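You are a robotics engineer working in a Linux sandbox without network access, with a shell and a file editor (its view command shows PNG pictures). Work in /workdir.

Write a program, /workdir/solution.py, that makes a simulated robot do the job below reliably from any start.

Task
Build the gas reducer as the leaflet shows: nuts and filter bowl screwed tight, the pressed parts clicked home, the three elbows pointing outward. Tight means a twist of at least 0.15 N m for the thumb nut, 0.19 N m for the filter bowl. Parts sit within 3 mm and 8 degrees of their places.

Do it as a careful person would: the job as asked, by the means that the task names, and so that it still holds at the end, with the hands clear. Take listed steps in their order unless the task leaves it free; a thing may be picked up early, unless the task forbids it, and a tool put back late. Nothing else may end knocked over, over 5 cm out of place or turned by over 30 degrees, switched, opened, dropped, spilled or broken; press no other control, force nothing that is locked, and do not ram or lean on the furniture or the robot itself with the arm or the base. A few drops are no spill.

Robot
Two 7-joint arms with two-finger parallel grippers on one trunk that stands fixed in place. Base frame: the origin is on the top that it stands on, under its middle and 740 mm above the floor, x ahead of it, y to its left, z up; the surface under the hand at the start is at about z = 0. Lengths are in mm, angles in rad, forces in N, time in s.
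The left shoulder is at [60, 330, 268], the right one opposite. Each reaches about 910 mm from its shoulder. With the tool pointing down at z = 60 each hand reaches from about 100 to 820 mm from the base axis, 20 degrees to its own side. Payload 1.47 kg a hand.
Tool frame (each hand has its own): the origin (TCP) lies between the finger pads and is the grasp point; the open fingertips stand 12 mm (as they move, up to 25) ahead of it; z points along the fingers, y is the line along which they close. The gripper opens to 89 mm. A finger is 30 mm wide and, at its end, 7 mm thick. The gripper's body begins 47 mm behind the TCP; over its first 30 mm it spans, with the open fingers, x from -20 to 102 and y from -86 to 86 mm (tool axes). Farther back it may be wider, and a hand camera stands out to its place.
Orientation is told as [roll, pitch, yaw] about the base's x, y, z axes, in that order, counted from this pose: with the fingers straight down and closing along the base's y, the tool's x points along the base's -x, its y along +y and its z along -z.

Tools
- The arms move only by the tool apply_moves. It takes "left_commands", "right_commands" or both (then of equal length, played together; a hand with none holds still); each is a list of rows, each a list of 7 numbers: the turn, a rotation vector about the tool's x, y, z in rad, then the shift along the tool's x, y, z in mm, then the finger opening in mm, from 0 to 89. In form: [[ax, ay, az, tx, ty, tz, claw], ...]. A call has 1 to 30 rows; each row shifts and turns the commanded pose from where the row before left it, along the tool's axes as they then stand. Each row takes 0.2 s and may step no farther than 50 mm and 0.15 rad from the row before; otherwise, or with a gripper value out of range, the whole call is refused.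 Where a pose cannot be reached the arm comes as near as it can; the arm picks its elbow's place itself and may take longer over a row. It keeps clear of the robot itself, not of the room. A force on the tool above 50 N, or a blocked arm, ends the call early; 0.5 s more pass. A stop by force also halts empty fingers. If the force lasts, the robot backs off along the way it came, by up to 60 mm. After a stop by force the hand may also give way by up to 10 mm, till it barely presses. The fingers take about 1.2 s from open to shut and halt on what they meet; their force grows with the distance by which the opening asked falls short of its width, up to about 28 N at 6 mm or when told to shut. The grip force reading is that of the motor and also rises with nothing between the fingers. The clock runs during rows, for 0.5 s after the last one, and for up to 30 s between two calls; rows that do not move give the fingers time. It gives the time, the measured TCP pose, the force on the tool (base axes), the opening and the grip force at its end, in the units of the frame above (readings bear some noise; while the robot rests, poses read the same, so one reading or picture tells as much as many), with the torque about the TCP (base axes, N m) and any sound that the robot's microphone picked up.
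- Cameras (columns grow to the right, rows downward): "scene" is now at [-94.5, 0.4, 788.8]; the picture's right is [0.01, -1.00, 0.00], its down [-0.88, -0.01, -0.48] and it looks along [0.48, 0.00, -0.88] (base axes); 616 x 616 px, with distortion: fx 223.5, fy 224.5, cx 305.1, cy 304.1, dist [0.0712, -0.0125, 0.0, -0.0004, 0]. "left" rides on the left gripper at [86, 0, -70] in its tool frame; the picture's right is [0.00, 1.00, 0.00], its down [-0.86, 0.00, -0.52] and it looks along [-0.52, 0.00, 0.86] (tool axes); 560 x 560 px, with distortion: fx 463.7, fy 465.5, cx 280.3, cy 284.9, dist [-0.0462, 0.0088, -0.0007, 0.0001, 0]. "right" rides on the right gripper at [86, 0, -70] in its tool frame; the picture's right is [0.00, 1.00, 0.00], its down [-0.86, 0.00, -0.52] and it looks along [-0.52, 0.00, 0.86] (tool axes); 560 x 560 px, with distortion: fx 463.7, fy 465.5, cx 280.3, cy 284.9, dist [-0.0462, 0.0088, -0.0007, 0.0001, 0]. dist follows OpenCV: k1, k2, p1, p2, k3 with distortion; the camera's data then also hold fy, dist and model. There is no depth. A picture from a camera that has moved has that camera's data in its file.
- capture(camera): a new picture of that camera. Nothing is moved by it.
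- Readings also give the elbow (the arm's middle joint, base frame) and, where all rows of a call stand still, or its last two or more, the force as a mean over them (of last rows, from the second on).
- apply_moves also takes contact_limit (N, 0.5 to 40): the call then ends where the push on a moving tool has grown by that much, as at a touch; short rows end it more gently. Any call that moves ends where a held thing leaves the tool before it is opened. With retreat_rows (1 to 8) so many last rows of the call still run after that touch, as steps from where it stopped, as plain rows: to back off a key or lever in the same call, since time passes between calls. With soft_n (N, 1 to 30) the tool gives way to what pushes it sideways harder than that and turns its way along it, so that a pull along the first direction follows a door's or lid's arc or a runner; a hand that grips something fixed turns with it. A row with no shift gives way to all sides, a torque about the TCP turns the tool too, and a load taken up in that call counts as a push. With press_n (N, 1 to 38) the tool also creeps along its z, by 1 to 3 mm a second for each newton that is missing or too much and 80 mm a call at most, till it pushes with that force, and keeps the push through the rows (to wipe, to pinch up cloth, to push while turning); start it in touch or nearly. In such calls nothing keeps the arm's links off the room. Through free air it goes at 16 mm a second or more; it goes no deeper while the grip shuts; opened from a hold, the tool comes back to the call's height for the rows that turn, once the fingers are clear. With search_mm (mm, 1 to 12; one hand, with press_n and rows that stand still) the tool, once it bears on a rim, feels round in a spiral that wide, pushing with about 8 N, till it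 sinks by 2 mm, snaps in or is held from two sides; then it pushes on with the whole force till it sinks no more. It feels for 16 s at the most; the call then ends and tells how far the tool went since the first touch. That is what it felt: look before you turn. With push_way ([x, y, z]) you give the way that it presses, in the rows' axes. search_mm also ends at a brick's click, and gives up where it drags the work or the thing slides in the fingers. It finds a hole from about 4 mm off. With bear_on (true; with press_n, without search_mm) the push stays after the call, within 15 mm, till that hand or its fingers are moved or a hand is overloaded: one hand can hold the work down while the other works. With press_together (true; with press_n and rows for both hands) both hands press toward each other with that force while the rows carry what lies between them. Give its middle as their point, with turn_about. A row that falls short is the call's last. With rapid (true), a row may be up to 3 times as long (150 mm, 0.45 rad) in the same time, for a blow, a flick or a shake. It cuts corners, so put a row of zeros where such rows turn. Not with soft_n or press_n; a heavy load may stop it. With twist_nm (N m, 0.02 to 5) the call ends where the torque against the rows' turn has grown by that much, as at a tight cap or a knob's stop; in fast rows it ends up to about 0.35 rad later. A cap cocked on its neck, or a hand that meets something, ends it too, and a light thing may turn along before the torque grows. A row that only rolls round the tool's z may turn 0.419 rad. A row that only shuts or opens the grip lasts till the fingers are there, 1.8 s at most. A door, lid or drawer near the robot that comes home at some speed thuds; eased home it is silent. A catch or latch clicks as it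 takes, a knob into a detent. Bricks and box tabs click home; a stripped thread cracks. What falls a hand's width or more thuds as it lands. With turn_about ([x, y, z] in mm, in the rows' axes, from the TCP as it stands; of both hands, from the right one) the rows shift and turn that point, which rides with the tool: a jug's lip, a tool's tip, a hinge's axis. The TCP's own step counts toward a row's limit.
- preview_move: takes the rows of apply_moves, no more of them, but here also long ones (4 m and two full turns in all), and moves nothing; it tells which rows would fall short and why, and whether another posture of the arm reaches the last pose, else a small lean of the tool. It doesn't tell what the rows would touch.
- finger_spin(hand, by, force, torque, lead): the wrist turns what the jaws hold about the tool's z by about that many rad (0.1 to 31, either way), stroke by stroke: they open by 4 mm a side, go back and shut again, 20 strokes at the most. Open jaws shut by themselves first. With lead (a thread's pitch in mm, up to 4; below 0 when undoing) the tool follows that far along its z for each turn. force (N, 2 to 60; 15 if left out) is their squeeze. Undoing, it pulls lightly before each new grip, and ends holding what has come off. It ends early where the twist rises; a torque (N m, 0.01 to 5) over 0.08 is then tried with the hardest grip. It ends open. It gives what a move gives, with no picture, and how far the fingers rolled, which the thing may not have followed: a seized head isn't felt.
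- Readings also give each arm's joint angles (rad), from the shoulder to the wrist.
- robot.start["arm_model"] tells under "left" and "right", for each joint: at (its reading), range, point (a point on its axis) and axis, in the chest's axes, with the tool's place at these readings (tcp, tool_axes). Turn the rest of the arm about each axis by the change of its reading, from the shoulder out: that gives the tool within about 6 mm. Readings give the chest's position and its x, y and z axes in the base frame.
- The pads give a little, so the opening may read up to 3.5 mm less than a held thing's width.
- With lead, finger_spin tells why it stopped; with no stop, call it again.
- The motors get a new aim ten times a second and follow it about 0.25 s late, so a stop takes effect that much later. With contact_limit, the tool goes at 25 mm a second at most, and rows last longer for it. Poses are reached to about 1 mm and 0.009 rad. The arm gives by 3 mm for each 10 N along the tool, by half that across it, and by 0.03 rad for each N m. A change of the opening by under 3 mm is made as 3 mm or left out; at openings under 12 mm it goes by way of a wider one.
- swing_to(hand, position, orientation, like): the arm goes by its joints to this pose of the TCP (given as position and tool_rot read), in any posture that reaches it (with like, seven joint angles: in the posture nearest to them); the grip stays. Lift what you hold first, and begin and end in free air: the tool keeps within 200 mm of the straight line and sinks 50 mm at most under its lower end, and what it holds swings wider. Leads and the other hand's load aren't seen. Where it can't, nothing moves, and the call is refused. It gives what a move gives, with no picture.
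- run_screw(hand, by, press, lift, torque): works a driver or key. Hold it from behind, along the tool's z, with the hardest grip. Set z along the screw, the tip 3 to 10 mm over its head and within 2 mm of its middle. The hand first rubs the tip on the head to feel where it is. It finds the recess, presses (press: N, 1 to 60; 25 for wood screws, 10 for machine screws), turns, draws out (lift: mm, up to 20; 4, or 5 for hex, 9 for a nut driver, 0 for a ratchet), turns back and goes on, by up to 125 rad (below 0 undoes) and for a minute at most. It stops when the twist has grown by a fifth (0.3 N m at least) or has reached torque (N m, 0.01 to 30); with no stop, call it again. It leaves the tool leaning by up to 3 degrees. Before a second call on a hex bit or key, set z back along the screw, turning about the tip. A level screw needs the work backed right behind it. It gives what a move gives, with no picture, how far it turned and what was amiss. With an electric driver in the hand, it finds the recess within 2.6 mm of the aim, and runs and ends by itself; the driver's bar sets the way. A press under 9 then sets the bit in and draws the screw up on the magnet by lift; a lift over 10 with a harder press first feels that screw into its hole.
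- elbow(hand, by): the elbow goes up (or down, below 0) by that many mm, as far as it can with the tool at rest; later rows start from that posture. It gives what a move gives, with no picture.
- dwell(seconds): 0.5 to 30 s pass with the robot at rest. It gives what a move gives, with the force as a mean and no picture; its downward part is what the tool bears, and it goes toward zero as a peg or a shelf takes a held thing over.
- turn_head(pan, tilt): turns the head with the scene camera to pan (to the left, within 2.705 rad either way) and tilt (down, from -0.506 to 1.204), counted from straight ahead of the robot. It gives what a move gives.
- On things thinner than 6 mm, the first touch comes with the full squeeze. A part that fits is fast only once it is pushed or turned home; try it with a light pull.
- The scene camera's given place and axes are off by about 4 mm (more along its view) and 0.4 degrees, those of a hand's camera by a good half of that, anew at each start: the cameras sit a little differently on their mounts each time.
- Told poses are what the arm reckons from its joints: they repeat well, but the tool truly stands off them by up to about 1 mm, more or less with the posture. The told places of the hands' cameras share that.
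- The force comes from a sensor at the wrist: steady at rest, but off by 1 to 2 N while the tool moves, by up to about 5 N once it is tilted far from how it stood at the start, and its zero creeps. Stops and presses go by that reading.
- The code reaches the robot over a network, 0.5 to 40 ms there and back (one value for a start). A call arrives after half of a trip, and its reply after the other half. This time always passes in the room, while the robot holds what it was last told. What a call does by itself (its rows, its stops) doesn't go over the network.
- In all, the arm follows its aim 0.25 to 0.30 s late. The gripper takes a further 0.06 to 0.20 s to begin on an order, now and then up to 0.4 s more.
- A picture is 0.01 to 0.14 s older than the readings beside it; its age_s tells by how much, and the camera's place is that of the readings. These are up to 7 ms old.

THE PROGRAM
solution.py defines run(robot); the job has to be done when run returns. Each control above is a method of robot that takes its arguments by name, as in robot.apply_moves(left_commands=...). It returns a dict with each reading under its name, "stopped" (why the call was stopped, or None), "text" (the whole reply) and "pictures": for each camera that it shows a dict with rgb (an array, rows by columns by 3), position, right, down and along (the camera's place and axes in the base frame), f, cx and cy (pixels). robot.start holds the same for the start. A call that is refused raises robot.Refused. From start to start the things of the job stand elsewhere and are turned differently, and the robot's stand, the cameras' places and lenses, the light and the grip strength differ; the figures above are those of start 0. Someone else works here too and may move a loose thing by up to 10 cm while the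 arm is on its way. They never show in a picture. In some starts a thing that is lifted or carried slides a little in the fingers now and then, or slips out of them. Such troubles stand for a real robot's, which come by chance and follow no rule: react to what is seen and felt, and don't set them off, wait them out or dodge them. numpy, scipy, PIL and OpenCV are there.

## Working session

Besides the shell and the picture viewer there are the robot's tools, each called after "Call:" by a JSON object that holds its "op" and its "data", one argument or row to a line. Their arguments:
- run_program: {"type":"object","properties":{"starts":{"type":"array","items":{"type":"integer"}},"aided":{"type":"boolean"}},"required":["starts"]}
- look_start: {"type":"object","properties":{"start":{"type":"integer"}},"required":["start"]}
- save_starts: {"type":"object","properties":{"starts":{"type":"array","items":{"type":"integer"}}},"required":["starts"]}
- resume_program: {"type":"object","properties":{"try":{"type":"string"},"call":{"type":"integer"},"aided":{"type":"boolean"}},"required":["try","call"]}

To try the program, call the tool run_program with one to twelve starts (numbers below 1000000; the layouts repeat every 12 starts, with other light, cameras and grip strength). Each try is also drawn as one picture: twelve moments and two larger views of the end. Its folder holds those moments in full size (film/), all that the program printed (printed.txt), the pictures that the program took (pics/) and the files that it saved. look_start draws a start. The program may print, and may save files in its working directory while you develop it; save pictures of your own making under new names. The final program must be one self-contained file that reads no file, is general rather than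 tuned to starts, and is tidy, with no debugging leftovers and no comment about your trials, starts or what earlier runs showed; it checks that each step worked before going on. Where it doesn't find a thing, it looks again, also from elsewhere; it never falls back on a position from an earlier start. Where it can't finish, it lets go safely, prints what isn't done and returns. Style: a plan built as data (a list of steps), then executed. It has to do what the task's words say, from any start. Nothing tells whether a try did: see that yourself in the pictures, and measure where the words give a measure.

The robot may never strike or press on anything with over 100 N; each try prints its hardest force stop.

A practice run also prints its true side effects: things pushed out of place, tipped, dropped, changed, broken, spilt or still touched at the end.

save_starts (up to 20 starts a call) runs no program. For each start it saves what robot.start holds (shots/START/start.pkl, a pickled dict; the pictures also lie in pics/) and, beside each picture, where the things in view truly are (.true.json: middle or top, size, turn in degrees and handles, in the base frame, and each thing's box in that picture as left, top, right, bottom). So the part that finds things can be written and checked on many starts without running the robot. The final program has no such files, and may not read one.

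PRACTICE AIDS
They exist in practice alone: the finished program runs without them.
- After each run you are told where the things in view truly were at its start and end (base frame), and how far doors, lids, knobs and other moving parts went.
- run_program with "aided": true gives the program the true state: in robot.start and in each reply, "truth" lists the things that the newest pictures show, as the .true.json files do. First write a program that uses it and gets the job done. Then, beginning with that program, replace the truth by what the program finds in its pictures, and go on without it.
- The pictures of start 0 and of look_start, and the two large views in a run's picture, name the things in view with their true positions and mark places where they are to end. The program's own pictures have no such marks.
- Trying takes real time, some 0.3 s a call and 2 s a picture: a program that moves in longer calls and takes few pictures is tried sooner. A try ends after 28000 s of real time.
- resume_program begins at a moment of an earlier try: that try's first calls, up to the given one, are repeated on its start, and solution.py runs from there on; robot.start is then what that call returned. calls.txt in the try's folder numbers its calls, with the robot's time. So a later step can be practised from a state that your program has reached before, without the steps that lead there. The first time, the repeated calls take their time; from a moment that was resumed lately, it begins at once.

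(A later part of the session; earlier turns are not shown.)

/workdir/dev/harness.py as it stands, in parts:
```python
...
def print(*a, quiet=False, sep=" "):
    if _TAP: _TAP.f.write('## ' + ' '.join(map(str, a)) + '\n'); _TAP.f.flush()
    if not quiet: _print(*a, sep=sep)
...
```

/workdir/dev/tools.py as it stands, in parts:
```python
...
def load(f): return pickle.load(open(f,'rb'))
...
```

```bash
cd /workdir && cmp solution.py dev/solution_run57.py && echo restored; grep -h -A3 "press_n" runs/056_*/log.txt | grep -v -E "^##|capture|^--" | cut -c1-330 | sed -E "s/'push_way':\[[^]]*\]//" | head -40; echo; cat runs/046_start118/log.txt | cut -c1-420 | sed -E "s/'push_way':\[[^]]*\]//" | head -20; grep -l bear_on runs/*/log.txt; ls -d runs/04[2-7]* runs/05[2-6]*
```

```text
restored
23 t2121.0 apply_moves {'right':(8,[0.0,0.0,0.0,0.0,0.0,0.0],0.0),'press_n':6,} -> [367.6,-78.5,90.2] [-0.002,0.004,2.753] [-0.1,-1.0,6.5] [0.11,-0.03,0.01] 0.0 21.7 q[0.2,-0.0,0.4,2.5,0.0,0.7,1.1] 
25 t2123.6 apply_moves {'right':(8,[0.0,0.0,0.0,0.0,0.0,0.0],0.0),'press_n':12,} -> [367.8,-78.6,90.1] [-0.005,0.005,2.752] [-0.7,-1.0,12.1] [0.1,-0.01,0.01] 0.0 22.2 q[0.2,-0.0,0.4,2.5,0.0,0.6,1.1] 
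27 t2126.2 apply_moves {'right':(8,[0.0,0.0,0.0,0.0,0.0,0.0],0.0),'press_n':17,} -> [367.8,-78.4,90.0] [-0.005,0.007,2.753] [-1.9,-2.9,18.4] [0.06,0.01,0.01] 0.0 21.6 q[0.2,-0.0,0.4,2.5,0.0,0.6,1.1] 
29 t2129.2 apply_moves {'right':(8,[0.0,0.0,0.0,0.0,0.0,0.0],0.0),'press_n':21,} -> [367.5,-78.8,89.1] [-0.005,0.007,2.754] [-4.1,-3.3,23.4] [0.06,0.06,0.02] 0.0 21.8 q[0.2,-0.0,0.4,2.5,0.0,0.6,1.1] heard: snap
30 t2131.3 apply_moves {'right':(8,[0.0,0.0,0.0,0.0,0.0,0.0],0.0),'press_n':15,} -> [367.6,-78.8,89.1] [-0.005,0.005,2.754] [-2.4,-2.2,16.8] [0.07,0.03,0.02] 0.0 21.6 q[0.2,-0.0,0.4,2.5,0.0,0.6,1.1] 
31 t2132.7 apply_moves {'right':(4,[0.0,0.0,0.0,-0.28,0.36,-6.34],0.0)} -> [365.7,-80.0,89.3] [-0.005,0.001,2.752] [1.2,0.4,2.1] [0.17,-0.09,0.02] 0.0 21.8 q[0.2,-0.0,0.4,2.5,0.0,0.6,1.1] 
32 t2134.0 apply_moves {'right':(4,[0.0,0.0,0.0,0.15,-0.37,-1.04],0.0)} -> [365.1,-80.5,89.0] [-0.002,-0.002,2.752] [0.9,0.4,1.6] [0.16,-0.08,0.03] 0.0 22.2 q[0.2,-0.0,0.4,2.5,0.0,0.6,1.1] 
33 t2135.3 apply_moves {'right':(4,[0.0,0.0,0.0,0.1,-0.34,-0.86],0.0)} -> [365.1,-80.5,89.0] [-0.002,-0.002,2.752] [0.8,0.3,1.5] [0.16,-0.09,0.02] 0.0 22.1 q[0.2,-0.0,0.4,2.5,0.0,0.6,1.1] 
72 t2204.9 apply_moves {'right':(4,[0.0,0.0,0.0,0.0,0.0,0.0],31.299999999999997),'press_n':6,'search_mm':4,} -> [342.0,-90.7,63.7] [-0.011,-0.665,-3.098] [1.5,-0.4,-1.1] [0.15,0.34,-0.15] 39.5 27.4 q[2.8,-0.6,-2.2,2.1,-0.2,1.3,0.7] the right tool went since 
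73 t2206.4 apply_moves {'right':(3,[0.0,0.0,0.0,0.0,0.0,0.0],48.5)} -> [342.0,-90.7,63.7] [-0.011,-0.665,-3.098] [1.5,-1.4,-1.9] [0.15,0.35,-0.13] 48.5 0.0 q[2.8,-0.6,-2.2,2.1,-0.2,1.3,0.7] 
94 t2241.3 apply_moves {'right':(8,[0.0,0.0,0.0,0.0,0.0,0.0],0.0),'press_n':6,} -> [322.8,-79.1,90.3] [-0.009,0.0,2.749] [-1.8,-2.5,8.4] [0.08,0.01,0.0] 0.0 22.0 q[1.6,-0.2,-0.9,2.6,-0.2,0.6,1.3] 
96 t2244.1 apply_moves {'right':(8,[0.0,0.0,0.0,0.0,0.0,0.0],0.0),'press_n':12,} -> [322.9,-79.2,90.2] [-0.01,0.0,2.749] [-2.9,-3.2,15.1] [0.09,0.01,0.01] 0.0 22.2 q[1.6,-0.2,-0.9,2.6,-0.2,0.6,1.3] 
98 t2246.9 apply_moves {'right':(8,[0.0,0.0,0.0,0.0,0.0,0.0],0.0),'press_n':17,} -> [322.8,-79.1,90.1] [-0.01,0.002,2.747] [-2.9,-5.0,20.2] [0.02,0.02,0.0] 0.0 22.4 q[1.6,-0.2,-0.9,2.6,-0.2,0.6,1.3] 
100 t2249.8 apply_moves {'right':(8,[0.0,0.0,0.0,0.0,0.0,0.0],0.0),'press_n':21,} -> [322.9,-78.9,89.9] [-0.013,0.0,2.749] [-4.2,-4.5,24.1] [0.03,0.08,0.0] 0.0 22.3 q[1.6,-0.2,-0.9,2.6,-0.2,0.6,1.3] 
102 t2252.4 apply_moves {'right':(8,[0.0,0.0,0.0,0.0,0.0,0.0],0.0),'press_n':24,} -> [322.7,-79.6,89.0] [-0.007,-0.002,2.749] [-6.4,-6.2,28.3] [0.0,0.07,0.01] 0.0 22.7 q[1.6,-0.2,-0.9,2.6,-0.2,0.6,1.3] heard: snap
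103 t2254.5 apply_moves {'right':(8,[0.0,0.0,0.0,0.0,0.0,0.0],0.0),'press_n':15,} -> [322.7,-79.5,89.1] [-0.005,-0.002,2.749] [-2.9,-3.0,15.1] [0.08,0.0,0.01] 0.0 21.9 q[1.6,-0.2,-0.9,2.6,-0.2,0.6,1.3] 
104 t2255.9 apply_moves {'right':(4,[0.0,0.0,0.0,-0.38,0.49,-5.87],0.0)} -> [321.3,-80.6,89.1] [-0.011,0.002,2.747] [2.2,0.1,2.6] [0.15,-0.09,0.01] 0.0 19.4 q[1.6,-0.2,-0.9,2.6,-0.2,0.6,1.3] 
105 t2257.2 apply_moves {'right':(4,[0.0,0.0,0.0,0.34,-0.46,-1.36],0.0)} -> [321.1,-81.0,89.1] [-0.009,0.0,2.749] [0.9,0.3,1.4] [0.16,-0.06,0.01] 0.0 19.6 q[1.6,-0.2,-0.9,2.6,-0.2,0.6,1.3] 
106 t2258.6 apply_moves {'right':(4,[0.0,0.0,0.0,0.08,-0.39,-0.93],0.0)} -> [320.2,-81.0,89.0] [-0.005,-0.002,2.749] [-0.4,-1.3,-0.5] [0.13,-0.03,0.01] 0.0 19.2 q[1.6,-0.2,-0.9,2.6,-0.2,0.6,1.3] 

1 t300.4 apply_moves {'right':(8,[0.0,0.0,0.0,0.0,0.0,0.0],0.0),'press_n':38,} -> [416.6,-32.2,80.4] [0.009,-0.012,-1.965] [-0.3,-0.6,0.0] [0.04,-0.01,0.0] 0.0 21.5 q[0.2,0.2,0.5,2.2,-0.2,0.7,-0.3] heard: snap | stops so far: 1, the hardest at 70 N | stopped in row 3 (right hand): the force on the tool passed its limit at 70 N (the readings are fr
## 38 [416.6 -32.2  80.4] [-0.3 -0.6  0. ] [-4.08, -7.09, 33.58] 1 stopped in row 3 (right hand): the force on the tool passed its limit at 70 N (the readings are from after the stop); the commanded pose is now the measured one
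## real 2s, in calls 2s, pictures 0
runs/042_start100
runs/042_start101
runs/042_start102
runs/042_start103
runs/042_start104
runs/042_start105
runs/042_start106
runs/042_start107
runs/042_start96
runs/042_start97
runs/042_start98
runs/042_start99
runs/043_start108
runs/043_start109
runs/043_start110
runs/043_start111
runs/043_start112
runs/043_start113
runs/043_start114
runs/043_start115
runs/043_start116
runs/043_start117
runs/043_start118
runs/043_start119
runs/044_start118
runs/045_start118
runs/046_start118
runs/047_start117
runs/052_start412302
runs/053_start412302
runs/054_start412302
runs/055_start412302
runs/056_start412302
```

```bash
cd /workdir && python3 - <<'E'
import re,glob,collections
rows=collections.defaultdict(list)
for f in sorted(glob.glob('runs/0[3-5]*/log.txt')):
    name='?'
    for l in open(f):
        if l.startswith('## ====='): name=l[9:].strip()
        if 'press_n' in l and 'heard' in l and ('snap' in l or 'click' in l):
            F=float(re.search(r"'press_n':(\d+)",l).group(1))
            rows[name].append((F,'passed its limit' in l))
for k,v in rows.items():
    print(k,len(v),sorted(collections.Counter(int(a) for a,b in v).items()),[a for a,b in v if b])
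E
cat dev/e17.py | tail -20; ls -la --time-style=full-iso runs/05[2-6]*/calls.txt runs/04[2-6]*/calls.txt | awk '{print $6,$7,$9}'
```

```text
inlet bung 41 [(18, 4), (20, 12), (24, 1), (25, 15), (29, 3), (30, 5), (35, 1)] []
temperature sensor 44 [(12, 2), (18, 17), (24, 24), (29, 1)] []
adjuster cap 38 [(6, 1), (12, 3), (18, 18), (24, 15), (29, 1)] []
gas elbow 42 [(18, 14), (24, 17), (28, 1), (29, 9), (34, 1)] []
water elbow 83 [(12, 3), (18, 16), (21, 1), (24, 46), (26, 2), (29, 15)] []
? 6 [(12, 1), (21, 3), (30, 1), (38, 1)] [38.0]
        arm.line(tool.shifted(off).raised(11), step=10, rest=2)
        arm.feel(tool.shifted(off).raised(-3.5))
        if not arm.load: print('lost'); break
        a = job.held_at(arm) - step.at(rest).p
        if mode == 'search':
            r = arm.send(arm.still(4), press_n=6, search_mm=4, push_way=(-arm.pose.R[2]).tolist())
        else:
            r = arm.push(5)
        if not arm.load: print('lost'); break
        dbg('TRIAL', i, mode, off, a, job.held_at(arm) - step.at(rest).p, arm.force, r[arm.side + '_moment'], r[arm.side + '_grip_force'], arm.clicks, str(r['stopped'])[28:90])
        if 'passed its limit' in str(r['stopped']):
            print('STOP', i, mode, r['stopped'][:100])
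            r = arm.note(robot.dwell(seconds=1)); 
            r = arm.send(arm.still(3)); print('again', str(r['stopped'])[:100])
            c = arm.claw; arm.grip(arm.width + 3.2); arm.grip(arm.claw); arm.grip(c)
        arm.relax()
        if arm.clicks: print('clicked', i); break
        arm.line(arm.aim.raised(10), step=3, rest=1)
    if arm.load:
        arm.feel(tool.raised(-3.5)); job.let_go(arm)
1970-01-01 00:00:00.000000000 runs/042_start100/calls.txt
1970-01-01 00:00:00.000000000 runs/042_start101/calls.txt
1970-01-01 00:00:00.000000000 runs/042_start102/calls.txt
1970-01-01 00:00:00.000000000 runs/042_start103/calls.txt
1970-01-01 00:00:00.000000000 runs/042_start104/calls.txt
1970-01-01 00:00:00.000000000 runs/042_start105/calls.txt
1970-01-01 00:00:00.000000000 runs/042_start106/calls.txt
1970-01-01 00:00:00.000000000 runs/042_start107/calls.txt
1970-01-01 00:00:00.000000000 runs/042_start96/calls.txt
1970-01-01 00:00:00.000000000 runs/042_start97/calls.txt
1970-01-01 00:00:00.000000000 runs/042_start98/calls.txt
1970-01-01 00:00:00.000000000 runs/042_start99/calls.txt
1970-01-01 00:00:00.000000000 runs/043_start108/calls.txt
1970-01-01 00:00:00.000000000 runs/043_start109/calls.txt
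1970-01-01 00:00:00.000000000 runs/043_start110/calls.txt
1970-01-01 00:00:00.000000000 runs/043_start111/calls.txt
1970-01-01 00:00:00.000000000 runs/043_start112/calls.txt
1970-01-01 00:00:00.000000000 runs/043_start113/calls.txt
1970-01-01 00:00:00.000000000 runs/043_start114/calls.txt
1970-01-01 00:00:00.000000000 runs/043_start115/calls.txt
1970-01-01 00:00:00.000000000 runs/043_start116/calls.txt
1970-01-01 00:00:00.000000000 runs/043_start117/calls.txt
1970-01-01 00:00:00.000000000 runs/043_start118/calls.txt
1970-01-01 00:00:00.000000000 runs/043_start119/calls.txt
1970-01-01 00:00:00.000000000 runs/044_start118/calls.txt
1970-01-01 00:00:00.000000000 runs/045_start118/calls.txt
1970-01-01 00:00:00.000000000 runs/046_start118/calls.txt
1970-01-01 00:00:00.000000000 runs/052_start412302/calls.txt
1970-01-01 00:00:00.000000000 runs/053_start412302/calls.txt
1970-01-01 00:00:00.000000000 runs/054_start412302/calls.txt
1970-01-01 00:00:00.000000000 runs/055_start412302/calls.txt
1970-01-01 00:00:00.000000000 runs/056_start412302/calls.txt
```

```bash
cd /workdir && python3 - <<'E'
import glob,json,os,numpy as np
from PIL import Image, ImageDraw
d='runs/058_start132038/pics/'
fs=sorted(glob.glob(d+'*.png'), key=lambda f:int(os.path.basename(f).split('_')[0]))
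def crop(f,p,r):
    c=json.load(open(f[:-4]+'.json'))
    v=np.array(p)-np.array(c['position']); z=v@np.array(c['along'])
    u=c['cx']+c['f']*(v@np.array(c['right']))/z; w=c['cy']+c['f']*(v@np.array(c['down']))/z
    s=c['f']*r/z
    im=Image.open(f).convert('RGB').crop((int(u-s),int(w-s),int(u+s),int(w+s))).resize((300,300),Image.LANCZOS)
    im=Image.fromarray((255*(np.array(im)/255.)**0.6).astype('uint8'))
    ImageDraw.Draw(im).text((3,3),os.path.basename(f),fill=(255,255,0))
    print(os.path.basename(f),np.round(c['position'],1),np.round(c['along'],3))
    return im
n=lambda f:int(os.path.basename(f).split('_')[0])
ims=[crop(f,(367,-80,58),35) for f in fs if 810<=n(f)<=861]+[crop(f,(323,-80,58),35) for f in fs if 922<=n(f)]
W=Image.new('RGB',(1200,300*((len(ims)+3)//4)))
for k,i in enumerate(ims): W.paste(i,(300*(k%4),300*(k//4)))
W.save('dev/chk.png')
# pushes that ended early, in all tries of this version
for f in sorted(glob.glob('runs/05[78]_*/calls.txt')):
    L=[l.split() for l in open(f)]; out=[]
    for i in range(3,len(L)):
        if [l[3] for l in L[i-3:i+1]]==['capture','apply_moves','capture','apply_moves']:
            dt=float(L[i][1])-float(L[i-1][1])
            out.append(dt)
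    print(f[5:-10],len(out),round(min(out),1),round(float(np.median(out)),1))
E
```

```text
812_left.png [ 366.9 -166.   194.5] [-0.001  0.513 -0.859]
815_left.png [453.7 -81.3 205.8] [-0.52   0.002 -0.854]
819_left.png [454.5 -80.4 160.1] [-0.521 -0.001 -0.854]
821_left.png [454.7 -80.1 160.2] [-0.518 -0.006 -0.856]
826_left.png [453.1 -80.8 185.6] [-0.518 -0.    -0.856]
832_right.png [382.9   3.8 186.7] [-0.079 -0.513 -0.855]
840_right.png [366.3   4.4 194.5] [ 0.004 -0.516 -0.857]
843_right.png [ 444.8 -112.8  206.5] [-0.478  0.201 -0.855]
847_right.png [ 445.9 -112.8  161.5] [-0.478  0.196 -0.856]
849_right.png [ 445.9 -112.5  161.5] [-0.478  0.195 -0.856]
851_right.png [ 446.3 -112.5  161.3] [-0.479  0.195 -0.856]
853_right.png [ 446.2 -112.3  161.2] [-0.479  0.194 -0.856]
855_right.png [ 446.3 -112.   160.9] [-0.478  0.195 -0.856]
861_right.png [ 445.1 -113.   186.8] [-0.479  0.197 -0.855]
922_right.png [ 401.2 -112.9  160.9] [-0.475  0.2   -0.857]
929_right.png [ 401.2 -112.8  186.1] [-0.48   0.194 -0.856]
057_start144 11 2.8 3.0
057_start145 10 2.6 2.9
057_start146 11 2.6 2.7
057_start147 15 2.7 3.0
057_start148 14 2.7 2.9
057_start149 11 2.7 2.9
057_start150 8 2.6 2.8
057_start151 9 2.8 3.0
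057_start152 12 2.8 3.0
057_start153 13 2.8 3.0
057_start154 11 2.6 3.0
057_start155 10 2.7 2.9
058_start132038 13 1.9 2.8
058_start180051 11 2.6 2.9
058_start276064 10 2.8 2.9
058_start324077 11 2.6 2.9
058_start36012 8 2.6 2.8
058_start468090 10 2.8 2.9
058_start516103 13 2.7 2.9
058_start660116 7 2.7 2.8
058_start708129 10 2.6 2.9
058_start84025 9 2.6 2.8
058_start852142 11 2.7 2.9
058_start996155 12 2.7 2.9
```

View /workdir/dev/chk.png

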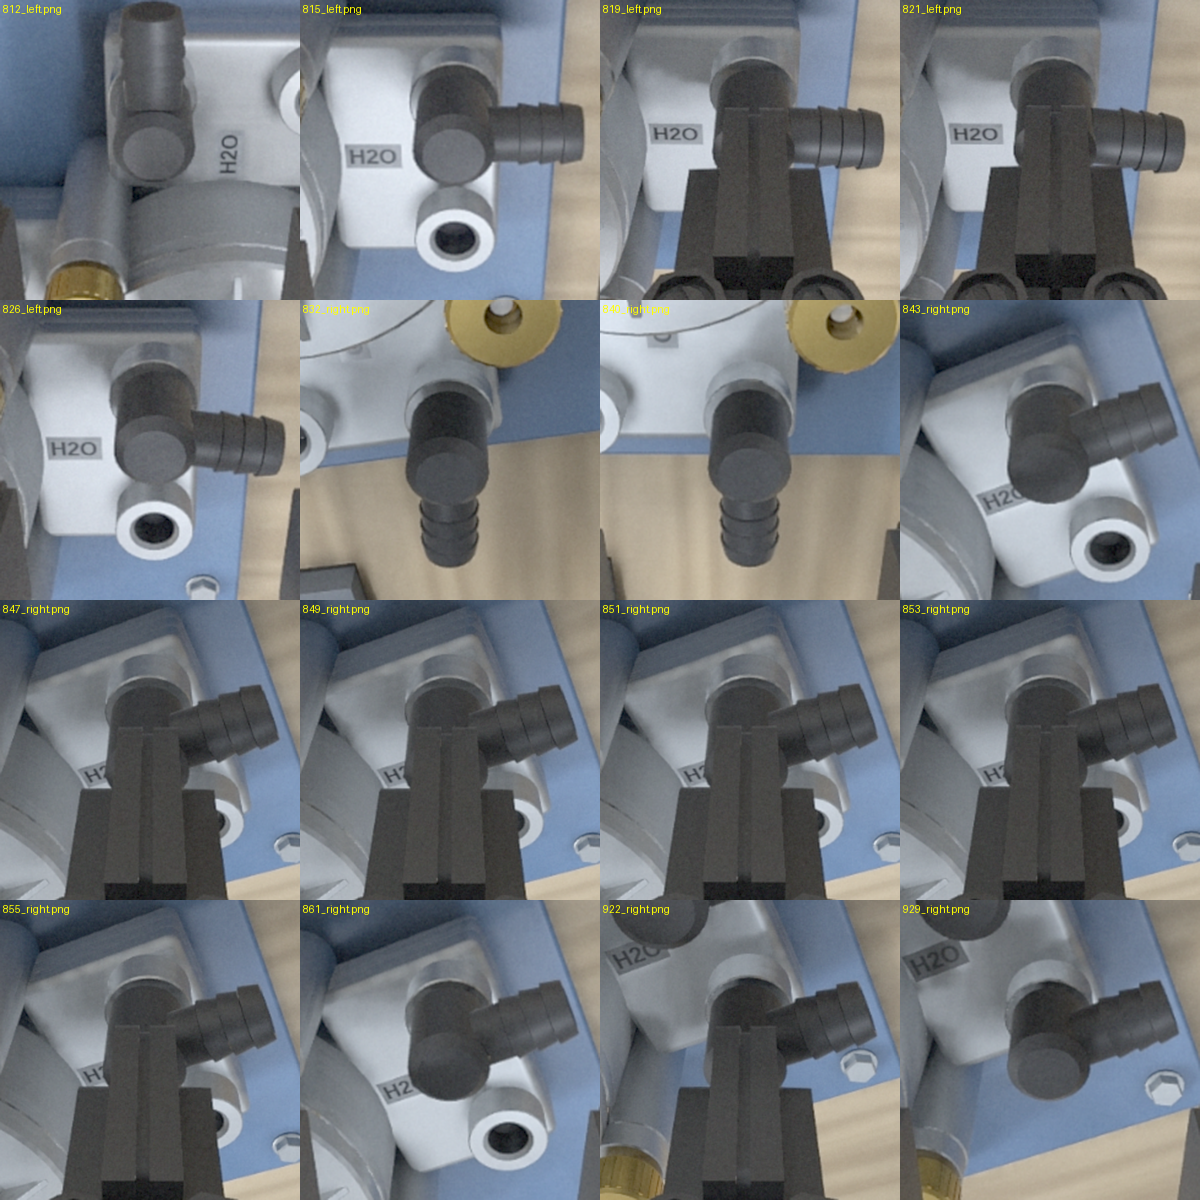

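```bash
cd /workdir && cmp solution.py runs/058_start996155/solution.py && cmp solution.py runs/057_start144/solution.py && echo "same file as runs 57 and 58"; python3 -m py_compile solution.py && echo compiles; grep -n -E "^(import|from) " solution.py; grep -n -i -E "\bdbg\b|truth|[^_a-z]open\(|imwrite|pickle|np\.(load|save)|trial|start [0-9]|run [0-9]|TODO" solution.py; cat runs/05[78]_*/printed.txt | sed -E 's/^[a-z ]+: the [a-z]+( (lever|pin|seat|nut|cap|elbow|bung|arm))? //' | sort | uniq -c; grep -l slipped runs/05[78]_*/printed.txt | wc -l
```

```text
same file as runs 57 and 58
compiles
3:import copy
4:import itertools
5:from contextlib import suppress
6:from dataclasses import dataclass, field, replace
7:from functools import cached_property, lru_cache, partial
9:import cv2
10:import numpy as np
11:from scipy import ndimage
12:from scipy.spatial import ConvexHull, cKDTree
13:from scipy.spatial.transform import Rotation
     24 The gas reducer is built.
      1 could not be brought to its place
      1 fell short
      9 is no longer where it was
      2 sits askew in the fingers
      9 slipped out of the fingers
      1 slipped out of the fingers over its place
      2 stands askew
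      2 turned under the fingers
5
```

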